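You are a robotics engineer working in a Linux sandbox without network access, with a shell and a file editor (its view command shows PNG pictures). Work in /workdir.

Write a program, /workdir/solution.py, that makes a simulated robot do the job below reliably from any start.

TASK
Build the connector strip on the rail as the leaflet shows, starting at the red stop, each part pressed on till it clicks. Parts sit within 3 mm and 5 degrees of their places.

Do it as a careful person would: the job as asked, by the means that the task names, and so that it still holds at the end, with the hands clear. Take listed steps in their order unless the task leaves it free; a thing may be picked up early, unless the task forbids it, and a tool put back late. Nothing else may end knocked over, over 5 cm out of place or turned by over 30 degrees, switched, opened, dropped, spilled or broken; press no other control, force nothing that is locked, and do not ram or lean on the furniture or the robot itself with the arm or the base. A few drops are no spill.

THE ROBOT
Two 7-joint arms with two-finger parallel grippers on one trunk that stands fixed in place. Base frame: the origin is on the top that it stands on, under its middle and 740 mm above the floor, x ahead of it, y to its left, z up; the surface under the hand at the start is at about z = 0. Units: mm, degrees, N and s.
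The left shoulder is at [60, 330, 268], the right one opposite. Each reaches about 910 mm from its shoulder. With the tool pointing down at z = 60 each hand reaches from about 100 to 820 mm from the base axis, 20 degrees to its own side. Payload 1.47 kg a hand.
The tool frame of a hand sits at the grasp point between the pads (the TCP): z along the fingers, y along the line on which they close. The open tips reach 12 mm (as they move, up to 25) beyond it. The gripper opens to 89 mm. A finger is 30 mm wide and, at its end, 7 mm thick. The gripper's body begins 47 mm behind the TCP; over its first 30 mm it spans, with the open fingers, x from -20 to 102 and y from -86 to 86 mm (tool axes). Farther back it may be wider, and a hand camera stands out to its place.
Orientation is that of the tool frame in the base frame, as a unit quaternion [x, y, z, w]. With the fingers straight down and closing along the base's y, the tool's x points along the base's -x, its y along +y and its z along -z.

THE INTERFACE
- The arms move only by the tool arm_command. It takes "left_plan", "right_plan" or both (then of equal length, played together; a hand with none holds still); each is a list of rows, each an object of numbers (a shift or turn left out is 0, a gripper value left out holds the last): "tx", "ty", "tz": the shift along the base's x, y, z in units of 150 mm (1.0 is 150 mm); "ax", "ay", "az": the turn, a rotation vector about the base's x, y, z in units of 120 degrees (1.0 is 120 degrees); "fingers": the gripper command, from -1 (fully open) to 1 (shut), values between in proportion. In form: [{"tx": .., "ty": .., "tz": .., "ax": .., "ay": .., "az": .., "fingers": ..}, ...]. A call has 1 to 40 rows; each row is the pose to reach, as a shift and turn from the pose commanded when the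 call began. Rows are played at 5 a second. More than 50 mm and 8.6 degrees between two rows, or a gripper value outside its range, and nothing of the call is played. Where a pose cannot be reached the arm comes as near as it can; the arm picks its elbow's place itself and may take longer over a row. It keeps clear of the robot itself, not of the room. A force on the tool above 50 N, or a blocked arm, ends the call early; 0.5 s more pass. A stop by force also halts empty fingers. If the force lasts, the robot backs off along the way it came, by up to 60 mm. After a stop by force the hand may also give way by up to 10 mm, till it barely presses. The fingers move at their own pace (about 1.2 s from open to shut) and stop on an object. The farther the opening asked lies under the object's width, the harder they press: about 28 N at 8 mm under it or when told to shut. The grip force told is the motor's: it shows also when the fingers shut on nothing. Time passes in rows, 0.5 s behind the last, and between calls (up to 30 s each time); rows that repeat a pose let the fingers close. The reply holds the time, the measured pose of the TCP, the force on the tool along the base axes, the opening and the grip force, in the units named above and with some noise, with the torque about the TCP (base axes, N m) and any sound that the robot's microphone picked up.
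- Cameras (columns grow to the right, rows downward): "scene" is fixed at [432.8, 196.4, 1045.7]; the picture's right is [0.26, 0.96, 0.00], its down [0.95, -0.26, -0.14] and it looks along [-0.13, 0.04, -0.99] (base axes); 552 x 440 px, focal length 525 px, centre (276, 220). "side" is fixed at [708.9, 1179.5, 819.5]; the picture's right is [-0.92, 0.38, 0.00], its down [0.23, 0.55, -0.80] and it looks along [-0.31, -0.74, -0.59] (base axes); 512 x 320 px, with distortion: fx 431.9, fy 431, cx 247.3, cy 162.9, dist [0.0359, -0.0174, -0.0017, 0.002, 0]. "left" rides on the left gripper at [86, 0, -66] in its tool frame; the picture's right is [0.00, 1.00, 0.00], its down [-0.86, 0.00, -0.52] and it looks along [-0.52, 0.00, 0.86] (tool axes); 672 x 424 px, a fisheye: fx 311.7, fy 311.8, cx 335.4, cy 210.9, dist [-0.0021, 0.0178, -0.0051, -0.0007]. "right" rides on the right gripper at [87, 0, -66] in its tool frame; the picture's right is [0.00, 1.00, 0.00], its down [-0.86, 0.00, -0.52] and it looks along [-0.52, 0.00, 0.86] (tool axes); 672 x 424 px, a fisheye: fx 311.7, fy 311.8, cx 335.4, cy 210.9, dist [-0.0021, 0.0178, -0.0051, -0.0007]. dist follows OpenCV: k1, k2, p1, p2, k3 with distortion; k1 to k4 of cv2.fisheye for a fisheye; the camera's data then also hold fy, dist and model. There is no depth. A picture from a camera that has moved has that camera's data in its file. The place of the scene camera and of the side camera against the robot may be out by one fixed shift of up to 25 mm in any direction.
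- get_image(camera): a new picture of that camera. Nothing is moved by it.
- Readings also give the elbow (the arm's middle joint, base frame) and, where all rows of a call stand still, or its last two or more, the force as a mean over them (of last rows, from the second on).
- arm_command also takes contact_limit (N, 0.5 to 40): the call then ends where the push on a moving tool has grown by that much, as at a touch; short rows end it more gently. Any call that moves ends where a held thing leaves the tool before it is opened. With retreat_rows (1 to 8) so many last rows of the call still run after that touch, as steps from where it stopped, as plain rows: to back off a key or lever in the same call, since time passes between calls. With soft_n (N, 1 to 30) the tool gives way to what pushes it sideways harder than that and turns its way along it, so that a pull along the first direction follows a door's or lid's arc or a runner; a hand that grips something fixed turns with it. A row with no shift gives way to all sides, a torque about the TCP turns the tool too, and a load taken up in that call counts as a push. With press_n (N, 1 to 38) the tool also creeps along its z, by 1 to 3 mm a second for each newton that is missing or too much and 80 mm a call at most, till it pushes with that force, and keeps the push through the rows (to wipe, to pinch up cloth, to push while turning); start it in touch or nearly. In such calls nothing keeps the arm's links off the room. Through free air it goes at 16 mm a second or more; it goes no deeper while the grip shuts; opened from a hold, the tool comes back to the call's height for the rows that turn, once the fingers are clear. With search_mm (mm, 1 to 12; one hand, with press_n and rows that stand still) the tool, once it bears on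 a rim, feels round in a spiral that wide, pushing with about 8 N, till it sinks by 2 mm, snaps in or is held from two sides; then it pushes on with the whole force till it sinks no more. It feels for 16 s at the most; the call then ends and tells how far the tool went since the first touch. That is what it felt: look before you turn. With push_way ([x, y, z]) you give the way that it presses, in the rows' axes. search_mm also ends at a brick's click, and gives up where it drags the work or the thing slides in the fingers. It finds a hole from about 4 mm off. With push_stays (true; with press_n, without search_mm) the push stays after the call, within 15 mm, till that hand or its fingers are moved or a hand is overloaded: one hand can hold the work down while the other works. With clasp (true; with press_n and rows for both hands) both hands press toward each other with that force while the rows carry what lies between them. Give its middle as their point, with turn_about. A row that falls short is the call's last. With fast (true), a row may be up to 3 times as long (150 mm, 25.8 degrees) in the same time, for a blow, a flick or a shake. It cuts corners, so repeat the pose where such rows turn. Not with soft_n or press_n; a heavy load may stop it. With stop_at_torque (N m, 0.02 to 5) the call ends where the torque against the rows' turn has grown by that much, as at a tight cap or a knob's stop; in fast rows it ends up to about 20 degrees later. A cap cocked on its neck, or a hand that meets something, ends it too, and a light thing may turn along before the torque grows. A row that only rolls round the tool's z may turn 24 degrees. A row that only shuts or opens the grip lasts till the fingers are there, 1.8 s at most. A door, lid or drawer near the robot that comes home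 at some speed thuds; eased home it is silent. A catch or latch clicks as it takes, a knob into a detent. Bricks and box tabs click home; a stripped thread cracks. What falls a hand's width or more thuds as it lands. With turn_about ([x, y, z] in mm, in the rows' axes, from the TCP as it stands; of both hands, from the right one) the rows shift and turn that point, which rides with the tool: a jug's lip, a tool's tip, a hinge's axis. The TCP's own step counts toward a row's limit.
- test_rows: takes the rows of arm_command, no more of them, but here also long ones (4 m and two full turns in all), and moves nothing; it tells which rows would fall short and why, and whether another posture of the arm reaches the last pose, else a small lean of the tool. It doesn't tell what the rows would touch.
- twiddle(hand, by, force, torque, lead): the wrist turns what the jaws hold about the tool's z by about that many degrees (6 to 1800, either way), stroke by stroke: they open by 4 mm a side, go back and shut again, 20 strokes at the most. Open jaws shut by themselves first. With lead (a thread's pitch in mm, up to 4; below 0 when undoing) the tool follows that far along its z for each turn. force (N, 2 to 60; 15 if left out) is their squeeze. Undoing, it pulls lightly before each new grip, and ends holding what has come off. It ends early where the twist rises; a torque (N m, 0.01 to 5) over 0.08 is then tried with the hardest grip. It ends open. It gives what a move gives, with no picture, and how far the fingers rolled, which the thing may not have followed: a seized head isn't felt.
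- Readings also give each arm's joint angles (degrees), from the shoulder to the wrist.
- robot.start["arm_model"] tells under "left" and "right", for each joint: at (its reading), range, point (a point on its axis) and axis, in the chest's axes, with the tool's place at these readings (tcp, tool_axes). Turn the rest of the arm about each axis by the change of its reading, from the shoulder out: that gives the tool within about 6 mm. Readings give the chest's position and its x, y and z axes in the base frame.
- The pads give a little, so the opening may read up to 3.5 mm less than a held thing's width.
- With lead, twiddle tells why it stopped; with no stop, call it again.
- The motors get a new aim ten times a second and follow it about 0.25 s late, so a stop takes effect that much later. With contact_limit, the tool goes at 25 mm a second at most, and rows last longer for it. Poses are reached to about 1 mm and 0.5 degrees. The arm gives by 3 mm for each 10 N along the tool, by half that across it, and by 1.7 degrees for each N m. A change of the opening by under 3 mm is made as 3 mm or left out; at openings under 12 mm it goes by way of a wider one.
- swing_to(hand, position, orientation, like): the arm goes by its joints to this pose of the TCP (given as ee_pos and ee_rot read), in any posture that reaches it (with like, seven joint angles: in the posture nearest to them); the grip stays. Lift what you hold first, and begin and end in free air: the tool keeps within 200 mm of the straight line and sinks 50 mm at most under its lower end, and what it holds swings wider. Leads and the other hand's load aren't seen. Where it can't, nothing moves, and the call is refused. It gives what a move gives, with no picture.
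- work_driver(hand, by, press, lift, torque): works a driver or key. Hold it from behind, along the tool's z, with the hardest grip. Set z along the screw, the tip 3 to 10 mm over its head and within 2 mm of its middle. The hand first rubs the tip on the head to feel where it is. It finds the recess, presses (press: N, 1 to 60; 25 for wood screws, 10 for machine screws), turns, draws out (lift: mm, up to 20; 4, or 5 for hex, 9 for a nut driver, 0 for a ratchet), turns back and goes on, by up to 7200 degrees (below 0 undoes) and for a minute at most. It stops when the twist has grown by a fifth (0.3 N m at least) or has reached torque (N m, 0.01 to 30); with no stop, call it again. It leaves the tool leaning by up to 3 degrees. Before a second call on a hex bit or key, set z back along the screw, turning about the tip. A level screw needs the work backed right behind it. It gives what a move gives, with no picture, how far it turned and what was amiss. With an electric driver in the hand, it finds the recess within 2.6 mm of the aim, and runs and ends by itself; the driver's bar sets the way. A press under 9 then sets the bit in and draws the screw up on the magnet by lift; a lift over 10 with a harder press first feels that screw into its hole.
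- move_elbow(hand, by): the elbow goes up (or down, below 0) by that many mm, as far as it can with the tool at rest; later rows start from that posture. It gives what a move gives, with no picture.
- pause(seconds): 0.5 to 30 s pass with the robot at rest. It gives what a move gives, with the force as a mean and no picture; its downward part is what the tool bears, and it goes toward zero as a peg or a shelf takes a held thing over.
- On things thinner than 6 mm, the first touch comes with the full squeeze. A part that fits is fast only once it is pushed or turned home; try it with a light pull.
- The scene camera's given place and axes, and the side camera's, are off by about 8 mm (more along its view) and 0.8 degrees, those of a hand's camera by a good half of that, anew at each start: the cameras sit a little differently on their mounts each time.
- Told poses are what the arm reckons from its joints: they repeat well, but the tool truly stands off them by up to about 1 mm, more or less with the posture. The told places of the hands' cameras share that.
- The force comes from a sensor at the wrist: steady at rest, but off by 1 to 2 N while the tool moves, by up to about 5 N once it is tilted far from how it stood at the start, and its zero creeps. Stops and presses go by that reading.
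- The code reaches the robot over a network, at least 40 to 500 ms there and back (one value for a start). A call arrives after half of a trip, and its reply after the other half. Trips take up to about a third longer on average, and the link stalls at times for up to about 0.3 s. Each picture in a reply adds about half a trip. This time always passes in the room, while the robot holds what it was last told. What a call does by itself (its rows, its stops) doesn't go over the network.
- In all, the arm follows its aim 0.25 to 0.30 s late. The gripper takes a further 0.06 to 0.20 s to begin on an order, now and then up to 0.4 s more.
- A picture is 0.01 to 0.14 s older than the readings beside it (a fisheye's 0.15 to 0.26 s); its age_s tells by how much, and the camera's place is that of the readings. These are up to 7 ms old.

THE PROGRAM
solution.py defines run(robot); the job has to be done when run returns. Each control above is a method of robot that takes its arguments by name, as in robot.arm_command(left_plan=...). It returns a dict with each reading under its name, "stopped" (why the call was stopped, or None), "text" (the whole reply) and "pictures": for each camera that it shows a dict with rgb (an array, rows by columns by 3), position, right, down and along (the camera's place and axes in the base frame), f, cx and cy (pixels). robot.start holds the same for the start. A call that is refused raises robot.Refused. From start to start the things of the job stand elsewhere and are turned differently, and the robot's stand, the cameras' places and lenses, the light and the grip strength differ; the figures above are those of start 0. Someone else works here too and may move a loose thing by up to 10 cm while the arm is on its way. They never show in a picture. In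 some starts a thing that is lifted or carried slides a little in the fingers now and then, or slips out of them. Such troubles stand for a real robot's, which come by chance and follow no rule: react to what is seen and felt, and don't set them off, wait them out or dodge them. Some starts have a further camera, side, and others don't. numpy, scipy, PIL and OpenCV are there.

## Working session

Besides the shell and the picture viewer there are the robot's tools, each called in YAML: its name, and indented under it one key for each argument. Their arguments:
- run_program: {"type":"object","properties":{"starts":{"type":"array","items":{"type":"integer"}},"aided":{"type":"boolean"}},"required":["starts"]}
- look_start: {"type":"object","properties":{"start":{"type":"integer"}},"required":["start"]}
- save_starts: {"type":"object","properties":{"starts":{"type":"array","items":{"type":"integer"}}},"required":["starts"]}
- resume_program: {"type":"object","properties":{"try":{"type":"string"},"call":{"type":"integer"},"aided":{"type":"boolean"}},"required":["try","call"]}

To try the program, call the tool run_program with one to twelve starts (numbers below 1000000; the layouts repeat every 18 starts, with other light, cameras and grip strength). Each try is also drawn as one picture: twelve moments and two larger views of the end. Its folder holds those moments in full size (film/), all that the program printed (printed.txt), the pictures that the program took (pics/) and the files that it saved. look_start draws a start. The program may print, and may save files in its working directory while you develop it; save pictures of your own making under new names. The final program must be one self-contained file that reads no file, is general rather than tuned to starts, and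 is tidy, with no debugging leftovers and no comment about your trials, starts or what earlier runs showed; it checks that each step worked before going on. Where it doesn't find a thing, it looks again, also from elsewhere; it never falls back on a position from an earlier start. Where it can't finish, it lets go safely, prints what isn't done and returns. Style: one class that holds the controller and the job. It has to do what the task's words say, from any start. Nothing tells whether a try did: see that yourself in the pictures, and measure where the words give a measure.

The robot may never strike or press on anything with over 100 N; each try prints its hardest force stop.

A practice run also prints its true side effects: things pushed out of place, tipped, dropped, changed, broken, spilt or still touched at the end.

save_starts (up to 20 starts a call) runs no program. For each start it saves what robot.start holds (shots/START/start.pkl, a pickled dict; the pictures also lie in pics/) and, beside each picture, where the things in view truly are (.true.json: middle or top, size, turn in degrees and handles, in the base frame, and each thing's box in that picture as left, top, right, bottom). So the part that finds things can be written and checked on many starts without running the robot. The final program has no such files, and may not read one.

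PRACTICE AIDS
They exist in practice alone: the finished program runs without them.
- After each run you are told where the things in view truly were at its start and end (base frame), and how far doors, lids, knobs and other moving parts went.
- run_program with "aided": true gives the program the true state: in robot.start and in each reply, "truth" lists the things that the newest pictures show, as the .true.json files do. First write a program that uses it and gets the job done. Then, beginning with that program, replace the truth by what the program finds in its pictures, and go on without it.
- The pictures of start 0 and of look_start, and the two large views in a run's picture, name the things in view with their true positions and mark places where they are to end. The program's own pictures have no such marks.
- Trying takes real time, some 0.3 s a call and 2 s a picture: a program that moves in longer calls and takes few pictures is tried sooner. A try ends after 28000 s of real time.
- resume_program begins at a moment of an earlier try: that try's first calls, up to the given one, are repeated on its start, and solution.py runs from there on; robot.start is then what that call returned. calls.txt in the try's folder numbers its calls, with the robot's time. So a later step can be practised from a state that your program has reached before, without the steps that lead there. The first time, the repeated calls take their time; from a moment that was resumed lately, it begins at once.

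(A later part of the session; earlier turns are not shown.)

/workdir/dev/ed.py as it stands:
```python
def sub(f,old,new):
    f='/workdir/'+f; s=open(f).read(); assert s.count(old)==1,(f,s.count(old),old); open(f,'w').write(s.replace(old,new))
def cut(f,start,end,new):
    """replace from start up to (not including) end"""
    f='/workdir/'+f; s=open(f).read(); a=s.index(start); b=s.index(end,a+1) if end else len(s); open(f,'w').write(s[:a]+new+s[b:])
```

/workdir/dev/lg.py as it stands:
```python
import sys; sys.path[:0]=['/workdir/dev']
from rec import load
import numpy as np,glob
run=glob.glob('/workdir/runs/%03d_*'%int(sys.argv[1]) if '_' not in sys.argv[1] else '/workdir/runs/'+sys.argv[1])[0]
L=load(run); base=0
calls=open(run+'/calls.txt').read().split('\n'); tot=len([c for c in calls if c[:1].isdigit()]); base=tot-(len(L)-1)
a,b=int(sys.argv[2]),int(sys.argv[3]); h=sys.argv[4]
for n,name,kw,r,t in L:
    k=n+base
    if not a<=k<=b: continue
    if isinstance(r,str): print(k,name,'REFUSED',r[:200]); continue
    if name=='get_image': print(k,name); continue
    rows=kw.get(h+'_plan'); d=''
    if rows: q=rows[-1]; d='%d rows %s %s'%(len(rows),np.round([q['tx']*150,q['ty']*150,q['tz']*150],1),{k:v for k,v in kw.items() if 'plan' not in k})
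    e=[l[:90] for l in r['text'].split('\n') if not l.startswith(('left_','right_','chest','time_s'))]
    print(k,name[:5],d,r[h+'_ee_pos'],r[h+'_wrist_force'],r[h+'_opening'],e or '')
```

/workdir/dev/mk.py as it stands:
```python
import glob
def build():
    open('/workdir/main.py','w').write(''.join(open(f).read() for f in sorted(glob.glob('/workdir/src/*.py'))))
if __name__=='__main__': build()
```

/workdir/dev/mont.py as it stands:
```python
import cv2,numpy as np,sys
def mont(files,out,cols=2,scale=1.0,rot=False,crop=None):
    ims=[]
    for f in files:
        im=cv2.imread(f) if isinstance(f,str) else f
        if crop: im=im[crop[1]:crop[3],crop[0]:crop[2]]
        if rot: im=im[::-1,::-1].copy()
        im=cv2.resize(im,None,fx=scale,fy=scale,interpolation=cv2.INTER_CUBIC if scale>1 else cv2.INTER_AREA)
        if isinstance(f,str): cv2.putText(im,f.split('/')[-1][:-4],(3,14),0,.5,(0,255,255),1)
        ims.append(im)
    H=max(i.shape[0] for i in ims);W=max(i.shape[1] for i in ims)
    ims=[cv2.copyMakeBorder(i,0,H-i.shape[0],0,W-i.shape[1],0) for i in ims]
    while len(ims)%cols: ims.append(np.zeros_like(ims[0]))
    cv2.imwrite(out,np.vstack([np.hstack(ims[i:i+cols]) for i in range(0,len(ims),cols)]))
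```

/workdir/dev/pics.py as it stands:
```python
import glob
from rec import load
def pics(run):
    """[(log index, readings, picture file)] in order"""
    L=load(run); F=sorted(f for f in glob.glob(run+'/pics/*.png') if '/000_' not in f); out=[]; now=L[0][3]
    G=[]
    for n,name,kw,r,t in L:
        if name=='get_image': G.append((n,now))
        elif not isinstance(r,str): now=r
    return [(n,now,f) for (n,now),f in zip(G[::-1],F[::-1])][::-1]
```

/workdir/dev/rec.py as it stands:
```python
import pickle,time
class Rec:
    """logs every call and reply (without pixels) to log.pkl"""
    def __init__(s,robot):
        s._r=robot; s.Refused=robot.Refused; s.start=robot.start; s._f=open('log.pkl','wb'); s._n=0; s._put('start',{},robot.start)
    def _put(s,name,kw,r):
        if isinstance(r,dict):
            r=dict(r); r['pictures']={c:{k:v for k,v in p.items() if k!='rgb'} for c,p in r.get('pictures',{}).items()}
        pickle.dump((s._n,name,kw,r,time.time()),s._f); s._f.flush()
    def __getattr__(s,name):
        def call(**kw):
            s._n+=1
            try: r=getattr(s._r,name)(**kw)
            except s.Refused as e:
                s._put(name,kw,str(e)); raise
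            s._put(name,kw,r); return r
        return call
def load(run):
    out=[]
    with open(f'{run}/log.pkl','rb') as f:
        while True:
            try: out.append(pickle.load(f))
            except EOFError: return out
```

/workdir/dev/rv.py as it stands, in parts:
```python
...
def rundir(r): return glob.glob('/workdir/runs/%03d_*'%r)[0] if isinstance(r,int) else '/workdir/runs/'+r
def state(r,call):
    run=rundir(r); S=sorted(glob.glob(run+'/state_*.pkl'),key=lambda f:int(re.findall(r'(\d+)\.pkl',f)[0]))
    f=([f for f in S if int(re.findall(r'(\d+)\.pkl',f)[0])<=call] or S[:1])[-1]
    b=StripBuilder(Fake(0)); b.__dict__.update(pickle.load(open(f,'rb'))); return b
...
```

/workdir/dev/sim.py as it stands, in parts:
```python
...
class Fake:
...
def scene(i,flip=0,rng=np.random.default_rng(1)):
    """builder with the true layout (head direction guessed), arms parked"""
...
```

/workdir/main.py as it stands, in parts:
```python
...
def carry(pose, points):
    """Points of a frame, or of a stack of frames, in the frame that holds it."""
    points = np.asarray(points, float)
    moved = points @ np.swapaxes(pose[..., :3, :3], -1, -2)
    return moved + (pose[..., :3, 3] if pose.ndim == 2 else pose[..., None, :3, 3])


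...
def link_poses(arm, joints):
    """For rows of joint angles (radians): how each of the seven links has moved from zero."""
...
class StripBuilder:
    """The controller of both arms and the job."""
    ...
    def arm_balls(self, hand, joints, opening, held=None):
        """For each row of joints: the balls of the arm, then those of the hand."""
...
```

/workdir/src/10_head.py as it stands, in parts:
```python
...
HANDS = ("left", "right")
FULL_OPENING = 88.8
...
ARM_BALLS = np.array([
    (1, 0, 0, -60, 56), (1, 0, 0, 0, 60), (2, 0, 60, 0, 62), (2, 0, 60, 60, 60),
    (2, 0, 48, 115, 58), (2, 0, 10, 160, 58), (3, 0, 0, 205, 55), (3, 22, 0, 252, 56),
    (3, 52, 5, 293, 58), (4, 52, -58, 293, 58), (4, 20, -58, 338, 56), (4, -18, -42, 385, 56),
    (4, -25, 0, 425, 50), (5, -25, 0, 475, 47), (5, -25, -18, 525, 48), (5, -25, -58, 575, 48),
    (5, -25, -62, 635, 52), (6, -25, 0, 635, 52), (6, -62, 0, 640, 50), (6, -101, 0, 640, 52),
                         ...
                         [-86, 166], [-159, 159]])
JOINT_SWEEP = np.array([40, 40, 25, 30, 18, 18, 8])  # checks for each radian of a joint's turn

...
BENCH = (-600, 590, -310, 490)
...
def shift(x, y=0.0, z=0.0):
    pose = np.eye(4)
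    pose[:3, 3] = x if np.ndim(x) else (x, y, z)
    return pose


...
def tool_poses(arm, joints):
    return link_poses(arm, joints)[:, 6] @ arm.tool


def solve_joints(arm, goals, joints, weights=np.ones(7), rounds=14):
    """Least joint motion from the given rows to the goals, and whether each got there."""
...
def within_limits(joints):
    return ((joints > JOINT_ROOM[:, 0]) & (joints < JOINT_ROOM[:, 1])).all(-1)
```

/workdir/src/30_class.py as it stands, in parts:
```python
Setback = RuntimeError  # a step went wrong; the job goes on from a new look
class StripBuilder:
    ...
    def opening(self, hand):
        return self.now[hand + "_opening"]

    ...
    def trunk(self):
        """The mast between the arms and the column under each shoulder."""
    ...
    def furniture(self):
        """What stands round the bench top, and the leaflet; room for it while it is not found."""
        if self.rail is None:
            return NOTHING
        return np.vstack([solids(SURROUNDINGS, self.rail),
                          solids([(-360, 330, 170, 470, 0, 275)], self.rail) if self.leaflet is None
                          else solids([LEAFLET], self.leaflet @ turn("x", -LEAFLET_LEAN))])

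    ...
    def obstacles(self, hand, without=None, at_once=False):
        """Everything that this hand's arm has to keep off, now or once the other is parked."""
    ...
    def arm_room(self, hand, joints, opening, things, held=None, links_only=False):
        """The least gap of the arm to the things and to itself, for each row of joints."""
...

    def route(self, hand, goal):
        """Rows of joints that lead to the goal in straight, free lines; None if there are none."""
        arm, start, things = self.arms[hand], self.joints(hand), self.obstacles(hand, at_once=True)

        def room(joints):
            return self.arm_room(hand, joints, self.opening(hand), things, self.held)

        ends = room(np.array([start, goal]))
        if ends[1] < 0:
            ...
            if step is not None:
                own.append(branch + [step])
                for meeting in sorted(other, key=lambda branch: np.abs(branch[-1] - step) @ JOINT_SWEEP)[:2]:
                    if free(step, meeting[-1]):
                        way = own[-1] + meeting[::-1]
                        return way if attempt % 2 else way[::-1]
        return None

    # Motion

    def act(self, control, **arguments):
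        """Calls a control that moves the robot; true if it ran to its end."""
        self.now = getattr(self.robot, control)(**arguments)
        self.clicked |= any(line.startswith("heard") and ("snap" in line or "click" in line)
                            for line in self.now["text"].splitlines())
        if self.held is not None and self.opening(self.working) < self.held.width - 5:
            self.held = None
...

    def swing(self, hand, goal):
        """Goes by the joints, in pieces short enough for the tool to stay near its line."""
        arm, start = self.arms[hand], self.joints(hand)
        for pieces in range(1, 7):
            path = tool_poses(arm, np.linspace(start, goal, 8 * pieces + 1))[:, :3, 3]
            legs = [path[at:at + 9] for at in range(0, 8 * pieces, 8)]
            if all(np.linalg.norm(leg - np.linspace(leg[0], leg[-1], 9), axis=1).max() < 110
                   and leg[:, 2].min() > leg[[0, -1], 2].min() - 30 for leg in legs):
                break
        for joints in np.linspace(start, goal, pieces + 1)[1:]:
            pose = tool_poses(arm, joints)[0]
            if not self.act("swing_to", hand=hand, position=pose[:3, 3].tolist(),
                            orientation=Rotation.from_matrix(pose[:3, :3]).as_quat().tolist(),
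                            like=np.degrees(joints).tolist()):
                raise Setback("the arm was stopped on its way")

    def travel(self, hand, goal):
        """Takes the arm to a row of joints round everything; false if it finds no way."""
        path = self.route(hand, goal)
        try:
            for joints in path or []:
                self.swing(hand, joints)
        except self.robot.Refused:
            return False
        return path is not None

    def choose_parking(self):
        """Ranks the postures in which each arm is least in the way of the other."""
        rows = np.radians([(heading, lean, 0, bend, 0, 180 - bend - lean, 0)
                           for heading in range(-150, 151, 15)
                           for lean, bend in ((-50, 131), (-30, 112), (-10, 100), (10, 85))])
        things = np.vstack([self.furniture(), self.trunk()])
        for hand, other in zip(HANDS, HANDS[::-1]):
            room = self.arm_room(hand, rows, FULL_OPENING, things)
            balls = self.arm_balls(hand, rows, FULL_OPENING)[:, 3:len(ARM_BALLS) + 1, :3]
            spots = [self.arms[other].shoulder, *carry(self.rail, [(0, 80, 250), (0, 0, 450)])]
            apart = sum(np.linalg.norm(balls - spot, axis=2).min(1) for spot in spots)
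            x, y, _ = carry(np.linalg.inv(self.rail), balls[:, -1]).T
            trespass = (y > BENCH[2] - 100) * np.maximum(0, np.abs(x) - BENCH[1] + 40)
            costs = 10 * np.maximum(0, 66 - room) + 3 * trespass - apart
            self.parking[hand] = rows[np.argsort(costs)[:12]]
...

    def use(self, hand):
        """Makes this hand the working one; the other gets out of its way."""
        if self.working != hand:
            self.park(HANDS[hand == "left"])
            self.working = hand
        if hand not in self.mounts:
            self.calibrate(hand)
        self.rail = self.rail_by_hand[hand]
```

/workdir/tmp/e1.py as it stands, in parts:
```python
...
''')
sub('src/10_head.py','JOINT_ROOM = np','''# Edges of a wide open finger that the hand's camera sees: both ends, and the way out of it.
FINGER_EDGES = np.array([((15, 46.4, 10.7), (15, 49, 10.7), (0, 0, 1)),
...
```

```bash
cd /workdir && python dev/lg.py 023_start24 447 464 left | cut -c1-260; python - <<'E'
import sys; sys.path[:0]=['/workdir/dev']
from rv import *
from rec import load
L=load('runs/023_start24')
b=state('023_start24',457)
for n,name,kw,r,t in L:
    if 449<=n<=458 and name=='swing_to':
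        print(n,kw['hand'],np.round(kw['position']),np.round(kw['like']),'->',r['left_ee_pos'],r['left_joint angles'],'R',r['right_ee_pos'],r['right_joint angles'])
    if n==457: print(r['text'][-600:])
E
```

```text
447 swing  [-395.6, 592.9, 348.3] [-0.4, 0.7, -0.7] 66.5 
448 swing  [-395.7, 592.9, 348.3] [-0.4, 0.6, -0.7] 66.5 
449 swing  [-395.5, 593.0, 348.3] [-0.4, 0.7, -0.7] 66.5 
450 swing  [-395.6, 593.1, 348.2] [-0.4, 0.7, -0.8] 66.5 
451 arm_c 2 rows [0. 0. 0.] {} [-395.6, 593.0, 348.2] [-0.4, 0.7, -0.8] 69.3 ["left joints allow a turn about the tool's z of: [160.0, -190.0]"]
452 swing  [-7.4, 646.9, 627.4] [0.5, 0.4, -0.9] 69.3 
453 swing  [73.5, 634.6, 577.9] [2.4, -3.2, -2.4] 69.3 
454 swing  [230.9, 608.3, 596.9] [-0.9, -2.6, -4.1] 69.6 ['stops so far: 1, the hardest at 50 N', 'stopped (left hand): the force on the tool passed its limit at 50 N (the readings are from']
455 arm_c 8 rows [-54.7  48.2  17.7] {'contact_limit': 20} [175.7, 656.0, 614.7] [2.1, -3.6, -2.6] 69.3 ["left joints allow a turn about the tool's z of: [70.0, -240.0]", 'stops so far: 1, the hardest at 50 N']
456 arm_c 2 rows [0. 0. 0.] {} [175.8, 656.0, 614.6] [2.2, -3.6, -2.5] 88.9 ["left joints allow a turn about the tool's z of: [0.0, -240.0]", 'stops so far: 1, the hardest at 50 N']
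457 arm_c 2 rows [0. 0. 0.] {} [175.8, 656.0, 614.6] [2.3, -3.6, -2.5] 67.9 ["left joints allow a turn about the tool's z of: [70.0, -240.0]", 'stops so far: 1, the hardest at 50 N']
458 swing  [-133.7, 587.0, 801.2] [3.8, -2.8, -2.0] 67.9 ['stops so far: 1, the hardest at 50 N']
459 swing  [-668.5, 246.4, 555.4] [3.8, -2.7, -2.2] 67.9 ['stops so far: 1, the hardest at 50 N']
460 swing  [-85.7, 509.3, 875.4] [4.7, -4.4, -3.0] 67.9 ['stops so far: 1, the hardest at 50 N']
461 swing  [427.8, 282.7, 604.1] [1.0, -2.1, -1.8] 67.9 ['stops so far: 1, the hardest at 50 N']
462 swing  [501.9, 101.1, 413.7] [-0.5, -0.6, -1.6] 67.9 ['stops so far: 1, the hardest at 50 N']
463 swing  [292.8, -213.7, 142.2] [-0.9, 0.7, -0.7] 67.9 ['stops so far: 1, the hardest at 50 N']
464 pause  [292.7, -213.5, 142.7] [-0.5, 0.7, -0.7] 67.9 ['stops so far: 1, the hardest at 50 N']
450 right [ 412. -275.  243.] [  8. -21.   2. 135.  -0.  68. -28.] -> [-395.6, 592.9, 348.3] [-146.2, 10.0, -4.3, 84.9, 0.8, 85.2, -12.7] R [412.7, -275.6, 243.2] [8.0, -21.1, 1.2, 135.1, -0.5, 67.7, -27.7]
451 right [ 359. -619.  327.] [-45. -11.   1. 112.  -0.  80. -28.] -> [-395.7, 592.9, 348.3] [-146.2, 10.0, -4.3, 84.9, 0.8, 85.2, -12.7] R [359.1, -618.2, 326.7] [-42.6, -11.4, -0.9, 112.7, -0.6, 79.9, -27.2]
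452 right [   3. -799.  342.] [-96.  -1.  -0.  99.  -0.  82. -27.] -> [-395.5, 593.0, 348.3] [-146.2, 10.0, -4.3, 84.9, 0.8, 85.2, -12.7] R [3.3, -798.1, 342.0] [-86.2, -0.8, -10.5, 98.9, -0.1, 82.5, -27.4]
453 right [-396. -593.  348.] [-150.   10.    0.   85.    0.   85.  -28.] -> [-395.6, 593.1, 348.2] [-146.2, 10.0, -4.3, 84.9, 0.8, 85.2, -12.7] R [-395.8, -594.0, 348.1] [-145.3, 10.2, -5.3, 84.8, 0.9, 85.3, -28.5]
455 left [ -8. 647. 626.] [-66. -37. -24.  89.   0.  92. -36.] -> [-7.4, 646.9, 627.4] [-67.6, -36.3, -23.9, 88.6, 1.4, 92.2, -36.6] R [-395.9, -594.1, 347.9] [-145.2, 10.2, -5.3, 84.7, 0.9, 85.3, -28.0]
456 left [ 73. 635. 578.] [ 14. -84. -45.  93.  -0.  99. -59.] -> [73.5, 634.6, 577.9] [-17.8, -8.4, -99.5, 85.0, 63.5, 139.6, -114.3] R [-395.9, -594.0, 347.9] [-145.2, 10.2, -5.3, 84.7, 0.9, 85.3, -28.0]
457 left [467. 345. 602.] [-19.  -0. -21.  93.  84. 123. -18.] -> [230.9, 608.3, 596.9] [-17.4, -5.1, -76.2, 86.8, 70.2, 135.0, -84.4] R [-395.9, -594.0, 347.9] [-145.2, 10.2, -5.4, 84.7, 0.9, 85.3, -28.0]

right_ee_pos: [-395.9, -594.0, 347.9]
right_ee_rot: [-0.48, 0.877, 0.001, 0.001]
right_wrist_force: [-0.2, 0.2, -0.1]
right_torque: [-0.05, -0.05, 0.0]
right_opening: 46.5
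right_gripper_force: 0.0
right_joint angles: [-145.2, 10.2, -5.4, 84.7, 0.9, 85.3, -28.0]
right_elbow: [-28.1, -385.1, 547.1]
chest position: [-0.2, -0.0, 267.8]
chest axes: [[1.0, -0.0001, 0.0001], [0.0001, 1.0, 0.0], [-0.0001, 0.0, 1.0]]
stops so far: 1, the hardest at 50 N
stopped (left hand): the force on the tool passed its limit at 50 N (the readings are from after the stop); the commanded pose is now the measured one
```

```bash
cd /workdir && python dev/lg.py 023_start38 686 698 right | cut -c1-200; python dev/lg.py 023_start38 706 714 right | cut -c1-200;  python dev/lg.py 023_start38 733 741 right | cut -c1-200; python dev/lg.py 023_start38 760 770 right | cut -c1-200; sed -n '/^\[680 /,/^\[781 /p' runs/023_start38/printed.txt | grep fit0
```

```text
686 swing  [374.2, 75.4, 103.2] [0.6, 1.2, -0.2] 66.5 
687 pause  [374.4, 75.7, 103.4] [0.6, 1.3, -0.3] 66.5 
688 get_image
689 arm_c 2 rows [  1.5   2.4 -37.8] {} [375.5, 78.6, 65.6] [0.3, 0.9, -0.1] 66.5 ["right joints allow a turn about the tool's z of: [190.0, -200.0]"]
690 pause  [375.5, 78.4, 65.8] [0.5, 0.8, -0.2] 66.5 
691 get_image
692 arm_c 9 rows [  0.5  -0.1 -37.7] {'contact_limit': 6} [375.7, 78.2, 28.0] [0.8, 0.9, -0.3] 66.5 ["right joints allow a turn about the tool's z of: [190.0, -200.0]"]
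693 arm_c 2 rows [0. 0. 0.] {} [375.9, 78.4, 28.1] [0.3, 0.7, 0.0] 53.9 ["right joints allow a turn about the tool's z of: [190.0, -200.0]"]
694 pause  [376.0, 78.4, 28.1] [0.3, 1.0, 0.0] 53.9 
695 get_image
696 arm_c 7 rows [ 0.  0. 75.] {} [375.7, 78.1, 103.5] [0.4, 1.0, -0.2] 53.5 ["right joints allow a turn about the tool's z of: [190.0, -200.0]"]
697 pause  [376.0, 78.2, 102.8] [0.5, 1.2, -0.3] 0.0 
698 arm_c 8 rows [ 0.  0. 75.] {'contact_limit': 20} [375.9, 78.0, 103.2] [0.4, 1.2, -0.1] 0.0 ["right joints allow a turn about the tool's z of: [190.0, -200.0]", 'stopped in row 1 (right hand): the 
706 get_image
707 arm_c 2 rows [  1.5   0.5 -37. ] {} [326.4, 90.5, 66.3] [0.3, 0.9, -0.3] 65.5 ["right joints allow a turn about the tool's z of: [170.0, -240.0]"]
708 pause  [326.4, 90.5, 66.2] [0.3, 0.9, -0.4] 65.5 
709 get_image
710 arm_c 9 rows [  0.3   0.3 -38.1] {'contact_limit': 6} [326.6, 90.9, 28.5] [0.4, 1.1, -0.7] 65.5 ["right joints allow a turn about the tool's z of: [170.0, -240.0]"]
711 arm_c 2 rows [0. 0. 0.] {} [326.5, 90.7, 28.3] [0.4, 1.1, -0.4] 53.9 ["right joints allow a turn about the tool's z of: [170.0, -240.0]"]
712 pause  [326.5, 90.7, 28.3] [0.3, 1.2, -0.4] 53.9 
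713 get_image
714 arm_c 7 rows [ 0.  0. 75.] {} [326.5, 91.1, 79.0] [0.3, 0.9, -0.6] 21.7 ["right joints allow a turn about the tool's z of: [170.0, -240.0]", 'stopped in row 5 (right hand): the held thing left the
733 arm_c 2 rows [  0.4   0.2 -38.1] {} [323.0, 87.1, 64.3] [0.5, 1.1, -0.4] 66.5 ["right joints allow a turn about the tool's z of: [170.0, -230.0]"]
734 pause  [323.1, 87.3, 64.8] [0.4, 0.9, -0.3] 66.5 
735 get_image
736 arm_c 2 rows [-0.1 -0.7  0.5] {} [322.8, 86.2, 65.2] [0.5, 1.0, -0.2] 66.5 ["right joints allow a turn about the tool's z of: [170.0, -230.0]"]
737 arm_c 9 rows [  0.2   0.4 -37.4] {'contact_limit': 6} [323.1, 86.5, 27.8] [0.7, 1.1, -0.3] 66.5 ["right joints allow a turn about the tool's z of: [180.0, -230.0]"]
738 arm_c 2 rows [0. 0. 0.] {} [323.2, 86.4, 28.0] [0.5, 0.9, 0.0] 53.9 ["right joints allow a turn about the tool's z of: [180.0, -230.0]"]
739 pause  [323.2, 86.4, 28.0] [0.7, 1.2, -0.4] 53.9 
740 get_image
741 arm_c 7 rows [ 0.  0. 75.] {} [323.1, 87.1, 81.4] [0.6, 0.9, -0.8] 17.8 ["right joints allow a turn about the tool's z of: [170.0, -230.0]", 'stopped in row 6 (right hand): the held thing left the
760 arm_c 2 rows [  0.2   0.1 -37.8] {} [320.1, 88.9, 65.1] [0.5, 0.9, -0.6] 66.5 ["right joints allow a turn about the tool's z of: [170.0, -240.0]"]
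761 pause  [320.0, 88.7, 65.4] [0.6, 1.1, -0.4] 66.5 
762 get_image
763 arm_c 2 rows [-0.8 -0.1 -0.1] {} [318.8, 88.7, 65.0] [0.7, 0.9, -0.4] 66.5 ["right joints allow a turn about the tool's z of: [170.0, -240.0]"]
764 arm_c 9 rows [  0.4  -0.1 -37.2] {'contact_limit': 6} [318.6, 88.3, 27.5] [0.6, 1.1, -0.3] 66.5 ["right joints allow a turn about the tool's z of: [170.0, -240.0]"]
765 arm_c 2 rows [0.6 0.3 0.3] {} [319.4, 89.1, 28.0] [0.4, 1.0, -0.2] 66.5 ["right joints allow a turn about the tool's z of: [170.0, -240.0]"]
766 arm_c 2 rows [0. 0. 0.] {} [319.7, 89.3, 28.3] [0.5, 0.9, -0.2] 53.9 ["right joints allow a turn about the tool's z of: [170.0, -240.0]"]
767 pause  [319.7, 89.3, 28.3] [0.6, 1.0, -0.2] 53.9 
768 get_image
769 arm_c 7 rows [ 0.  0. 75.] {} [319.9, 88.9, 103.4] [0.5, 0.9, -1.1] 53.9 ["right joints allow a turn about the tool's z of: [170.0, -240.0]"]
770 pause  [319.9, 89.0, 103.1] [0.5, 1.1, -1.0] 53.9 
   fit065 err [ 1.3 -0.5  2. ] was [ 0.9 -0.5 -0.8] measure_loose earth terminal d [ 0.5 -0.   2.8] rv [-0.   0.5 -0. ] sup 0.92
   fit066 err [ 1.3 -0.5  2.2] was [ 1.3 -0.5  2. ] measure_loose earth terminal d [ 0.  -0.   0.2] rv [-0.   0.1 -0. ] sup 0.95
   fit067 err [ 0.9 -0.3  2.8] was [ 0.7 -0.5  1.4] fit_held earth terminal d [0.2 0.3 1.4] rv [-2.2  0.1  0.1] sup 0.69
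   fit068 err [ 1.5 -0.5  0.8] was [ 1.3 -0.5 -1.5] measure_loose earth terminal d [ 0.1 -0.   2.3] rv [-0.  -0.4  0. ] sup 0.91
   fit069 err [ 1.4 -0.5  0.4] was [ 1.5 -0.5  0.8] measure_loose earth terminal d [-0.1 -0.  -0.4] rv [-0.   0.2 -0. ] sup 0.88
   fit070 err [ 1.1 -0.5  2.2] was [ 0.8 -0.5  1.5] fit_held earth terminal d [0.3 0.1 0.8] rv [-1.3  0.2  0.1] sup 0.68
   fit076 err [ 1.2 -0.8  0. ] was [ 1.4 -0.8 -0.3] measure_loose earth terminal d [-0.2  0.   0.4] rv [-0.  -0.3  0. ] sup 0.77
   fit077 err [ 1.1 -0.8 -0.1] was [ 1.2 -0.8  0. ] measure_loose earth terminal d [-0.  -0.  -0.1] rv [-0.  -0.3  0. ] sup 0.66
   fit078 err [ 0.6 -0.7  1.7] was [ 0.4 -0.8  0.7] fit_held earth terminal d [0.3 0.2 1. ] rv [-3.9  0.1 -0.2] sup 0.44
   fit084 err [ 1.6 -0.8  0.6] was [ 1.6 -0.8  0.3] measure_loose earth terminal d [-0.   0.   0.2] rv [-0.  -0.4  0. ] sup 0.75
   fit085 err [ 1.3 -0.8  0.1] was [ 1.6 -0.8  0.6] measure_loose earth terminal d [-0.3 -0.  -0.5] rv [-0.  -0.3  0. ] sup 0.63
   fit086 err [ 1.2 -1.1  0.8] was [ 0.9 -0.8 -0.4] fit_held earth terminal d [ 0.3 -0.3  1.2] rv [-3.6 -0.  -0.3] sup 0.60
```

```bash
cd /workdir && cat > tmp/s1.py <<'E'
import sys; sys.path[:0]=['/workdir/dev']
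from rv import *
from rec import load
import glob
rows=[]
for run in sorted(glob.glob('runs/0[12]*')):
    try: L=load(run)
    except Exception: continue
    for n,name,kw,r,t in L:
        if name=='swing_to' and 'like' in kw:
            if isinstance(r,str): print(run,n,'REFUSED',np.round(kw['like']),r[:150]); continue
            q=np.array(r[kw['hand']+'_joint angles']); d=q-kw['like']
            rows.append((np.abs(d).max(),run[5:],n,kw['hand'][0],np.round(kw['like']),d.round()))
rows.sort(key=lambda r:-r[0]); print(len(rows),np.percentile([r[0] for r in rows],[50,90,97,99]))
for r in rows[:22]: print(*r[1:])
E
python tmp/s1.py
```

```text
runs/010_start1 75 REFUSED [ 70. -68.   4. 119.  29. 134. 134.] it found no way there; nothing moved
runs/022_start29 3 REFUSED [ -7. -58.  -1. 109.  23. 109.  58.] it found no way there; nothing moved
runs/022_start29 7 REFUSED [ 11. -52. -99. 104. 117. 119. -10.] it found no way there; nothing moved
runs/023_start24 499 REFUSED [ 69. -73.  27.  64.  43. 106.  12.] it found no way there; nothing moved
runs/023_start24 536 REFUSED [-44. -74.   6. 120. -40. 114.  16.] it found no way there; nothing moved
runs/023_start24 592 REFUSED [ 82. -10. -62. 134.  29. 104. 138.] it found no way there; nothing moved
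896 [ 1.51  5.12  9.6  25.8 ]
023_start24 223 l [-46. -53.  44. 118. -67. 124.  17.] [ -49.   -3.    3.  -20.  198. -215. -192.]
023_start24 456 l [ 14. -84. -45.  93.  -0.  99. -59.] [-32.  75. -55.  -8.  64.  41. -56.]
023_start24 457 l [-19.  -0. -21.  93.  84. 123. -18.] [  1.  -5. -55.  -6. -14.  12. -66.]
022_start28 46 r [  1. -79.  65.  66. 142.  66.  -1.] [  0.  29.  46.  -4. -39. -25. -15.]
023_start24 501 l [-60. -45. -48. 104.  48. 140.  62.] [-34.  20.  10.  -5.   3.  20. -23.]
023_start24 644 l [-75. -56.  54.  86. -27. 121. -87.] [ 25.  31.  14.  -5. -21.  20.  27.]
023_start24 462 l [-55. -74. -81.  60.  29.  46.  61.] [  1.  14. -23.  -3.  29.  10.  -9.]
022_start29 52 l [-47. -47. -47.  87.  20.  13.  51.] [-10.   8.  -1.  -3.  28.   6. -17.]
022_start28 48 r [-30. -88.  36.  52.  70.  32. -16.] [  8.   7.  19.   3. -27.  -9.   7.]
023_start24 540 r [-10.   1.  -2.  97.   0.  82.  92.] [-25.   0.  26.   0.  -1.  -0.   0.]
022_start29 56 l [ -23.  -62.   43.  126.   68.   60. -107.] [ 24.  16.  -6.   3. -23. -19.  13.]
023_start24 640 r [-113.    1.   12.   88.  -27.   83.   29.] [ 18.  -0. -18.   0.   0.  -0.  -0.]
023_start24 463 l [-57. -51. -44.  82.  63.  77.  58.] [-12.   9.  -6.  -1.  15.  11.  -3.]
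023_start38 672 l [ 40.  -0.   0. 141.  -0.  39. -91.] [ 14.  -0. -14.   0.  -0.  -0.   0.]
017_start0 38 l [  22.    1.    0.  140.    2.   55. -111.] [-12.   0.  12.   0.  -0.  -0.   0.]
015_start0 38 l [  22.    1.    0.  140.    2.   55. -111.] [-12.   0.  12.  -0.  -1.   0.   1.]
023_start38 723 r [  62.   -2.    0.  141.  -23.   26. -129.] [-12.  -0.  12.   0.   1.  -0.  -1.]
022_start30 53 r [  26.   -1.   17.  117.   -9.   61. -117.] [ 12.   0. -12.  -0.  -0.   0.  -0.]
023_start38 750 r [  62.   -2.    0.  141.  -23.   26. -128.] [-11.  -0.  11.   0.   0.  -1.  -0.]
022_start20 32 l [  58.    0.    0.  112.   -7.   82. -132.] [-11.   0.  11.  -0.   0.   0.   0.]
022_start29 60 l [ 75.   2.   0. 127.  -4.  52. 107.] [-11.   0.  11.  -0.  -1.   0.   0.]
023_start24 219 r [-103.   -0.    6.   98.    4.   81.  121.] [ 10.   0. -11.   0.   0.   0.  -0.]
```

```bash
cd /workdir && cat > dev/pv.py <<'E'
"""python dev/pv.py RUN scale crop(x0,y0,x1,y1|-) calls... : the pictures taken at or before these printed call numbers"""
import sys; sys.path[:0]=['/workdir/dev']
from rv import *
from mont import mont
run=rundir(sys.argv[1] if '_' in sys.argv[1] else int(sys.argv[1])); P=pics(run)
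from rec import load
base=int(os.environ.get('BASE',0)) if (os:=__import__('os')) else 0
F=[[p for p in P if p[0]+base<=int(c)][-1][2] for c in sys.argv[4:]]
crop=None if sys.argv[3]=='-' else tuple(map(int,sys.argv[3].split(',')))
s=float(sys.argv[2]); w=(crop[2]-crop[0] if crop else 672)*s
mont(F,'/workdir/tmp/a.png',min(len(F),int(1500//w)),s,crop=crop)
E
python dev/pv.py 023_start38 1.5 215,170,455,400 62 66 151 153 391 394 491 493 695 713 740 768
```

```text
(no output)
```

View /workdir/tmp/a.png

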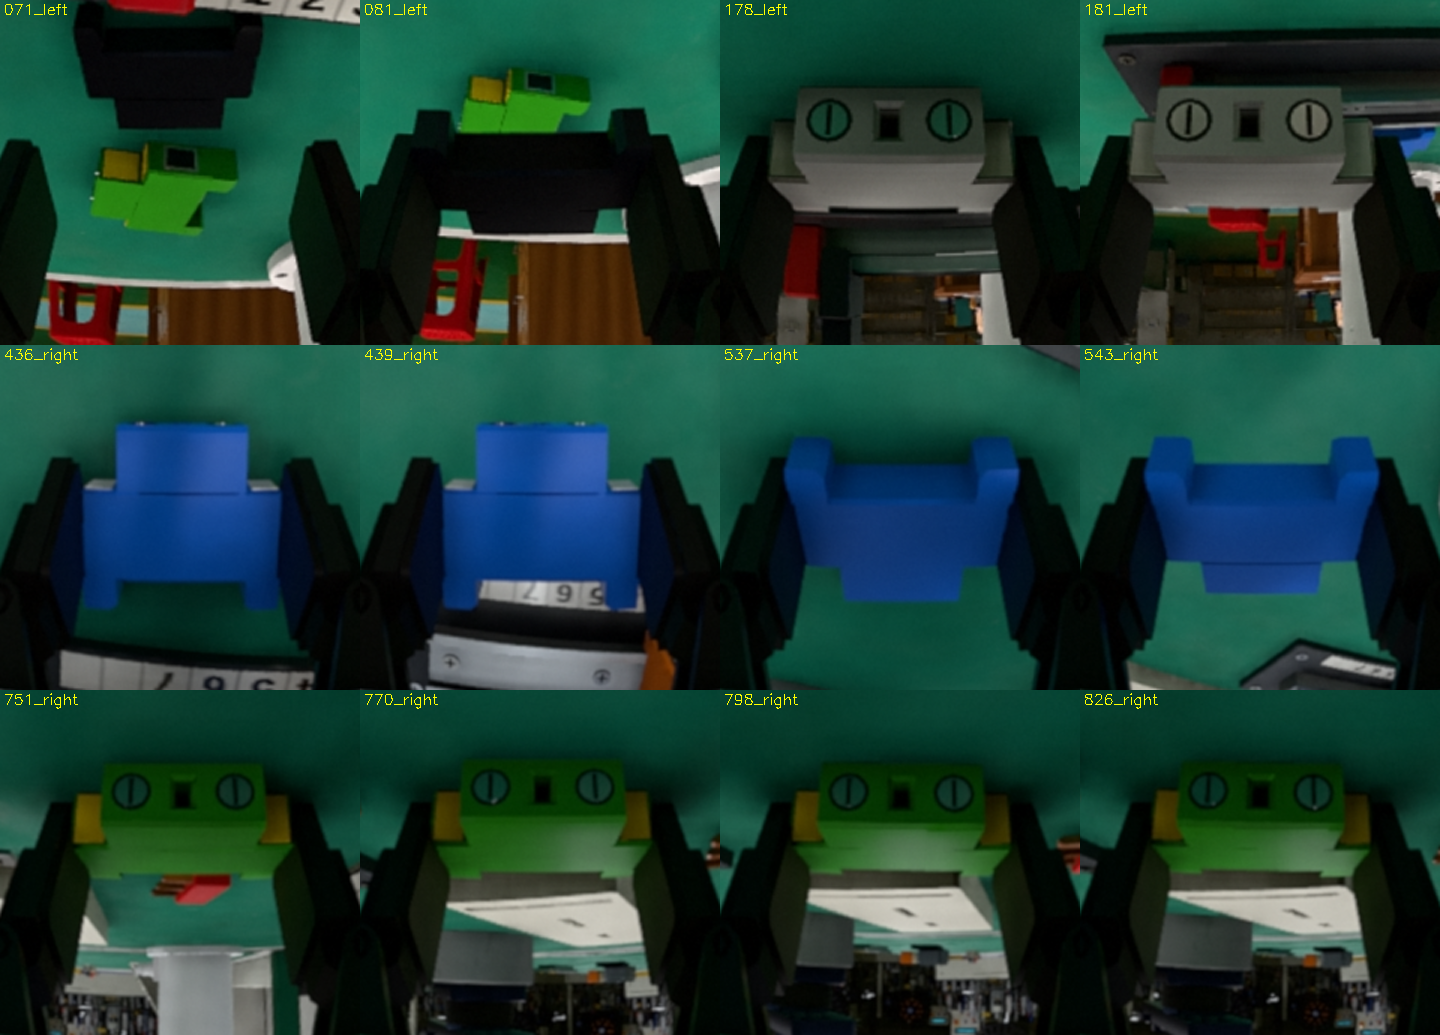

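```bash
cd /workdir && cat > tmp/s2.py <<'E'
import sys; sys.path[:0]=['/workdir/dev']
from rv import *
from rec import load
import glob
b=StripBuilder(Fake(0)); rows=[]
for run in sorted(glob.glob('runs/0[012]*')):
    try: L=load(run)
    except Exception: continue
    prev=None
    for n,name,kw,r,t in L:
        if name=='swing_to' and 'like' in kw:
            h=kw['hand']; arm=b.arms[h]; like=np.radians(kw['like']); q0=like.copy(); q0[0]=0
            w=carry(link_poses(arm,q0)[0,4],arm.points[5])-arm.shoulder
            if isinstance(r,str): dev=999
            else:
                A=b.arm_balls(h,np.array([like,np.radians(r[h+'_joint angles'])]),80); dev=np.linalg.norm(A[0,:,:3]-A[1,:,:3],axis=1).max()
                if r['stopped']: continue
            rows.append((dev,*w,*kw['like'],np.abs(np.array(kw['like'])-prev[h+'_joint angles']).max(),run[5:],n))
        if not isinstance(r,str) and 'left_joint angles' in r: prev=r
rows.sort(key=lambda r:-r[0]); D=np.array([r[:12] for r in rows])
print(np.percentile(D[:,0],[50,90,97,99]))
for r in rows[:22]: print(np.round(r[:12]).astype(int),r[12:])
for lo,hi in((-400,0),(0,80),(80,150),(150,250),(250,900)):
    m=(D[:,1]>lo)&(D[:,1]<=hi); print(lo,hi,m.sum(),(D[m,0]>40).sum())
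for lo,hi in((-100,-55),(-55,-45),(-45,-30),(-30,-15),(-15,90)):
    m=(D[:,5]>lo)&(D[:,5]<=hi); print('j2',lo,hi,m.sum(),(D[m,0]>40).sum())
E
python tmp/s2.py
```

```text
[  2.73   8.28  13.69 153.41]
[ 999  235 -160  -39    7   17   34  151  111  100   34   68] ('009_start1', 86)
[999 -34 -24 433  70 -68   4 119  29 134 134  44] ('010_start1', 75)
[999  -3   5 475  -7 -58  -1 109  23 109  58 198] ('022_start29', 3)
[ 999 -263  399  124   11  -52  -99  104  117  119  -10   78] ('022_start29', 7)
[ 999 -403 -149  430   69  -73   27   64   43  106   12   40] ('023_start24', 499)
[999 -76 -43 424 -44 -74   6 120 -40 114  16  42] ('023_start24', 536)
[ 999  145 -310  137   82  -10  -62  134   29  104  138   72] ('023_start24', 592)
[ 325 -321  280  320   14  -84  -45   93    0   99  -59   82] ('023_start24', 456)
[195 248   0  74  35 -15   0 157 -47 -72 -66  66] ('009_start1', 68)
[ 194    8 -270  349  -46  -53   44  118  -67  124   17   55] ('023_start24', 223)
[ 152 -193 -314  412  -75  -56   54   86  -27  121  -87   43] ('023_start24', 644)
[ 126 -467  303  232    1  -79   65   66  142   66   -1   62] ('022_start28', 46)
[126 -12 300 393 -60 -45 -48 104  48 140  62  65] ('023_start24', 501)
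[ 121   -9 -258  312  -23  -62   43  126   68   60 -107   61] ('022_start29', 56)
[ 91 346 219 -78 110  41 -35 123 -63 127 141 187] ('009_start1', 91)
[  61 -498  307  189  -55  -74  -81   60   29   46   61   69] ('023_start24', 462)
[  54 -146  265  476  -57  -51  -44   82   63   77   58   60] ('023_start24', 463)
[ 51 -98 285 460 -47 -47 -47  87  20  13  51  36] ('022_start29', 52)
[ 48  63 274 263  14 -48  49 131 -69  73  41  69] ('023_start38', 650)
[  48 -557  163  241  -30  -88   36   52   70   32  -16   39] ('022_start28', 48)
[  45 -101  310  416  -51  -50   51   94   17  101  -43   52] ('022_start28', 53)
[ 27 409 -16 320 -10   1  -2  97   0  82  92  67] ('023_start24', 540)
-400 0 28 11
0 80 32 2
80 150 66 1
150 250 197 2
250 900 666 1
j2 -100 -55 32 10
j2 -55 -45 68 7
j2 -45 -30 86 0
j2 -30 -15 179 0
j2 -15 90 632 4
```

```bash
cd /workdir && cat tmp/t7.py; cat > tmp/e3.py <<'E'
import sys; sys.path[:0]=['/workdir/dev']
from ed import *
cut('src/30_class.py','    def route(','    # Motion','''    def route(self, hand, goal, explore=True):
        """Rows of joints that lead to the goal in straight, free lines; None if there are none."""
        arm, start, things = self.arms[hand], self.joints(hand), self.obstacles(hand, at_once=True)

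        def room(joints):
            return self.arm_room(hand, joints, self.opening(hand), things, self.held)

        pair = np.array([start, goal])
        ends = room(pair)
        if ends[1] < 0:
            return None

        def free(first, last):
            steps = int(np.abs(last - first) @ JOINT_SWEEP) + 3
            path = np.linspace(first, last, steps)
            needed = np.minimum.reduce([ends[0] - 2 + 40 * np.abs(path - start).max(1),
                                        ends[1] - 2 + 40 * np.abs(path - goal).max(1),
                                        np.full(steps, 18.0)])
            order = np.argsort(np.arange(steps) * 0.618 % 1)
            return all((room(path[rows]) > needed[rows]).all()
                       for rows in np.split(order, [10, 50]) if len(rows))

        def detours():
            yield []
            for rise in (50, 110, 200):
                lifted, reached = solve_joints(arm, shift(0, 0, rise) @ tool_poses(arm, pair), pair)
                lifted = np.where((reached & within_limits(lifted))[:, None], lifted, pair)
                yield from ([lifted.mean(0)], [lifted[0]], [lifted[1]], list(lifted))
            for lean, bend in TUCKS:
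                tucked = [np.r_[row[0], np.radians([lean, 0, bend, 0, 180 - bend - lean]), row[6]]
                          for row in pair]
                yield from ([np.mean(tucked, 0)], tucked[:1], tucked[1:], tucked)

        for path in detours():
            if all(free(a, b) for a, b in zip([start] + path, path + [goal])):
                return path + [goal]
        if not explore:
            return None
        path = self.explore(start, goal, free, lambda rows: rows[(room(rows) > 22) & faces_forward(arm, rows)])
        legs = []
        while path is not None and len(path) > 1:
            path = path[next(at for at in range(len(path) - 1, 0, -1)
                             if at == 1 or free(path[0], path[at])):]
            legs.append(path[0])
        return legs or None

    def explore(self, start, goal, free, clear):
        """Grows a tree of free lines from each end till the two meet; the way along them."""
        trees = [[[start]], [[goal]]]
        for attempt in range(300):
            own, other = trees if attempt % 2 else trees[::-1]
            aim = self.random.uniform(*EASY_ROOM.T)
            branch = min(own, key=lambda branch: np.abs(branch[-1] - aim) @ JOINT_SWEEP)
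            steps = branch[-1] + (aim - branch[-1]) * self.random.uniform(0, 0.8, (16, 7))
            step = next((row for row in clear(steps)[:3] if free(branch[-1], row)), None)
            if step is not None:
                own.append(branch + [step])
                for meeting in sorted(other, key=lambda branch: np.abs(branch[-1] - step) @ JOINT_SWEEP)[:2]:
                    if free(step, meeting[-1]):
                        way = own[-1] + meeting[::-1]
                        return way if attempt % 2 else way[::-1]
        return None

''')
cut('src/30_class.py','    def swing(','    def use(','''    def swing(self, hand, goal):
        """Goes by the joints, in pieces short enough for the tool to stay near its line; false
        if the robot would not, or took another posture."""
        arm, start = self.arms[hand], self.joints(hand)
        for pieces in range(1, 7):
            path = tool_poses(arm, np.linspace(start, goal, 8 * pieces + 1))[:, :3, 3]
            legs = [path[at:at + 9] for at in range(0, 8 * pieces, 8)]
            if all(np.linalg.norm(leg - np.linspace(leg[0], leg[-1], 9), axis=1).max() < 110
                   and leg[:, 2].min() > leg[[0, -1], 2].min() - 30 for leg in legs):
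                break
        for joints in np.linspace(start, goal, pieces + 1)[1:]:
            pose = tool_poses(arm, joints)[0]
            try:
                if not self.act("swing_to", hand=hand, position=pose[:3, 3].tolist(),
                                orientation=Rotation.from_matrix(pose[:3, :3]).as_quat().tolist(),
                                like=np.degrees(joints).tolist()):
                    raise Setback("the arm was stopped on its way")
            except self.robot.Refused:
                return False
            planned, actual = self.arm_balls(hand, [joints, self.joints(hand)], 0)
            if np.linalg.norm(planned - actual, axis=1).max() > 30:
                return False
        return True

    def travel(self, hand, goal, explore=True):
        """Takes the arm to a row of joints round everything; false if it finds no way."""
        for _ in range(2):
            path = self.route(hand, goal, explore)
            if path is None or all(self.swing(hand, joints) for joints in path):
                return path is not None
        return False

    def choose_parking(self):
        """Ranks the postures in which each arm is least in the way of the other, among those
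        that it can swing to freely from over the rail."""
        headings = np.arange(-150, 151, 15)
        rows = np.radians([[(heading, lean, 0, bend, 0, 180 - bend - lean, 0) for heading in headings]
                           for lean, bend in TUCKS])
        things, rows = np.vstack([self.furniture(), self.trunk()]), rows.reshape(-1, 7)
        for hand, other in zip(HANDS, HANDS[::-1]):
            room = self.arm_room(hand, rows, FULL_OPENING, things)
            balls = self.arm_balls(hand, rows, FULL_OPENING)[:, 3:len(ARM_BALLS) + 1, :3]
            spots = [self.arms[other].shoulder, *carry(self.rail, [(0, 80, 250), (0, 0, 450)])]
            gaps = [np.linalg.norm(balls - spot, axis=2).min(1) for spot in spots]
            x, y, _ = carry(np.linalg.inv(self.rail), balls[:, -1]).T
            trespass = (y > BENCH[2] - 100) * np.maximum(0, np.abs(x) - BENCH[1] + 40)
            passage, home = room.reshape(len(TUCKS), -1).max(0), gaps[1][:len(headings)].argmin()
            passage = [passage[min(at, home):max(at, home) + 1].min() for at in range(len(headings))]
            costs = (10 * np.maximum(0, 66 - room) + 30 * np.maximum(0, 45 - np.tile(passage, len(TUCKS)))
                     + 3 * trespass - sum(gaps))
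            self.parking[hand] = rows[np.argsort(costs)[:12]]

    def park(self, hand):
        """Takes the arm out of the way; a posture that there is no way to is struck off."""
        while np.abs(self.parking[hand][0] - self.joints(hand))[:6].max() > 0.25:
            if self.travel(hand, np.r_[self.parking[hand][0, :6], np.clip(self.joints(hand)[6], -2, 2)]):
                return
            if len(self.parking[hand]) == 1:
                raise Setback(f"the {hand} arm cannot get out of the way")
            self.parking[hand] = self.parking[hand][1:]

''')
sub('src/30_class.py','def route(self, hand, goal, explore=True)','def route(self, hand, goal)')
sub('src/30_class.py','''        if not explore:
            return None
''','')
sub('src/30_class.py','def travel(self, hand, goal, explore=True)','def travel(self, hand, goal)')
sub('src/30_class.py','self.route(hand, goal, explore)','self.route(hand, goal)')
sub('src/10_head.py','JOINT_SWEEP =','''EASY_ROOM = np.radians([[-160, 160], [-50, 40], [-40, 40], [50, 150], [-70, 70], [20, 150], [-150, 150]])
TUCKS = ((-45, 131), (-30, 112), (-10, 100), (10, 85))  # shoulder's lean and elbow's bend
JOINT_SWEEP =''')
open('src/10_head.py','a').write('''

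def faces_forward(arm, joints):
    """Whether the wrist is well ahead of the shoulder, the way that the first joint faces."""
    links = link_poses(arm, joints * (0, 1, 1, 1, 1, 1, 1))
    ahead, aside, _ = (carry(links[:, 4], arm.points[5:6])[:, 0] - arm.shoulder).T
    return (ahead > 100) & (np.abs(aside) < ahead) & (joints[:, 1] > -0.9)
''')
E
python tmp/e3.py; python dev/mk.py; cat > tmp/p1.py <<'E'
import sys; sys.path[:0]=['/workdir/dev']
from sim import *
for i in (0,1,5,10,6,12):
    b=scene(i); print(i,{h:np.degrees(b.parking[h][:3,[0,1]]).round().tolist() for h in HANDS})
arm=b.arms['left']
for l,e in TUCKS:
    q=np.radians([0,l,0,e,0,180-l-e,0]); print((carry(link_poses(arm,q)[:,4],arm.points[5:6])[:,0]-arm.shoulder).round(),tool_poses(arm,q)[0,:3,3]-arm.shoulder*(1,1,0))
E
python tmp/p1.py
```

```text
import sys,time; sys.path[:0]=['dev']
from sim import *
tilt=lambda s:np.degrees(np.arccos(np.clip(-s.pose[2,2],-1,1)))
for i in map(int,sys.argv[1:]):
    b=scene(i); print('layout',i,len(b.loose)); t0=time.time(); N=0
    for st,(kind,_,_) in enumerate(STEPS):
        c=[p for p in b.loose if p.kind==kind]
        if not c: print('  missing',kind); b.done+=1; continue
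        part=c[0]; line=str(part.pose[:2,3].round())
        for n in range(5):
            t=time.time(); opts=b.plan(part); dt=time.time()-t
            if not opts: line+=' NOPLAN'; break
            ok=False
            for o in opts[:4]:
                pick,put=o.pick,o.put
                b.use(pick.hand); b.now[pick.hand+'_opening']=pick.grip.width+GAPE
                if not b.travel(pick.hand,pick.joints): line+=' (no way to pick)'; continue
                b.forget(part); b.held=Record(kind=kind,pose=np.linalg.inv(pick.grip.tool)); b.now[pick.hand+'_opening']=pick.grip.width
                ok=b.travel(pick.hand,put.joints); b.held=None; b.loose.append(part)
                if ok: break
                line+=' (no way to put)'
            if not ok: line+=' STUCK'; break
            stage='seat' if put.target.then is None else 'stand' if put.target.then.then is None else 'lay'; N+=1
            b.remember(put.target)
            line+=' | %s %s %.0f>%.0f c%.1f %.0f+%.0fs'%(stage,pick.hand[0],tilt(pick),tilt(put),o.cost,dt,time.time()-t-dt)
            part.pose=put.place
            if stage=='seat': break
        print('  ',kind[:5],line,flush=True); b.forget(part); b.done+=1
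    print('  time %.0f legs %d picks %d'%(time.time()-t0,b.legs,N))
0 {'left': [[-150.0, 10.0], [-135.0, 10.0], [-120.0, 10.0]], 'right': [[45.0, 10.0], [90.0, -10.0], [60.0, 10.0]]}
1 {'left': [[15.0, -10.0], [0.0, -10.0], [15.0, -30.0]], 'right': [[-150.0, 10.0], [-135.0, 10.0], [-150.0, -10.0]]}
5 {'left': [[-150.0, 10.0], [-135.0, 10.0], [-120.0, 10.0]], 'right': [[-135.0, -10.0], [-135.0, 10.0], [-150.0, 10.0]]}
10 {'left': [[-150.0, 10.0], [-135.0, 10.0], [-120.0, 10.0]], 'right': [[45.0, -10.0], [45.0, 10.0], [15.0, -45.0]]}
6 {'left': [[15.0, -10.0], [0.0, -10.0], [15.0, -30.0]], 'right': [[-150.0, 10.0], [-135.0, 10.0], [-150.0, -10.0]]}
12 {'left': [[-150.0, 10.0], [-135.0, 10.0], [-120.0, 10.0]], 'right': [[-135.0, -10.0], [-135.0, 10.0], [-150.0, 10.0]]}
[[166.   0. 346.]] [242.17  -0.05 366.74]
[[227.   0. 404.]] [303.31  -0.05 425.63]
[[343.   0. 375.]] [419.3   -0.05 396.39]
[[451.  -0. 327.]] [526.51  -0.06 348.01]
```

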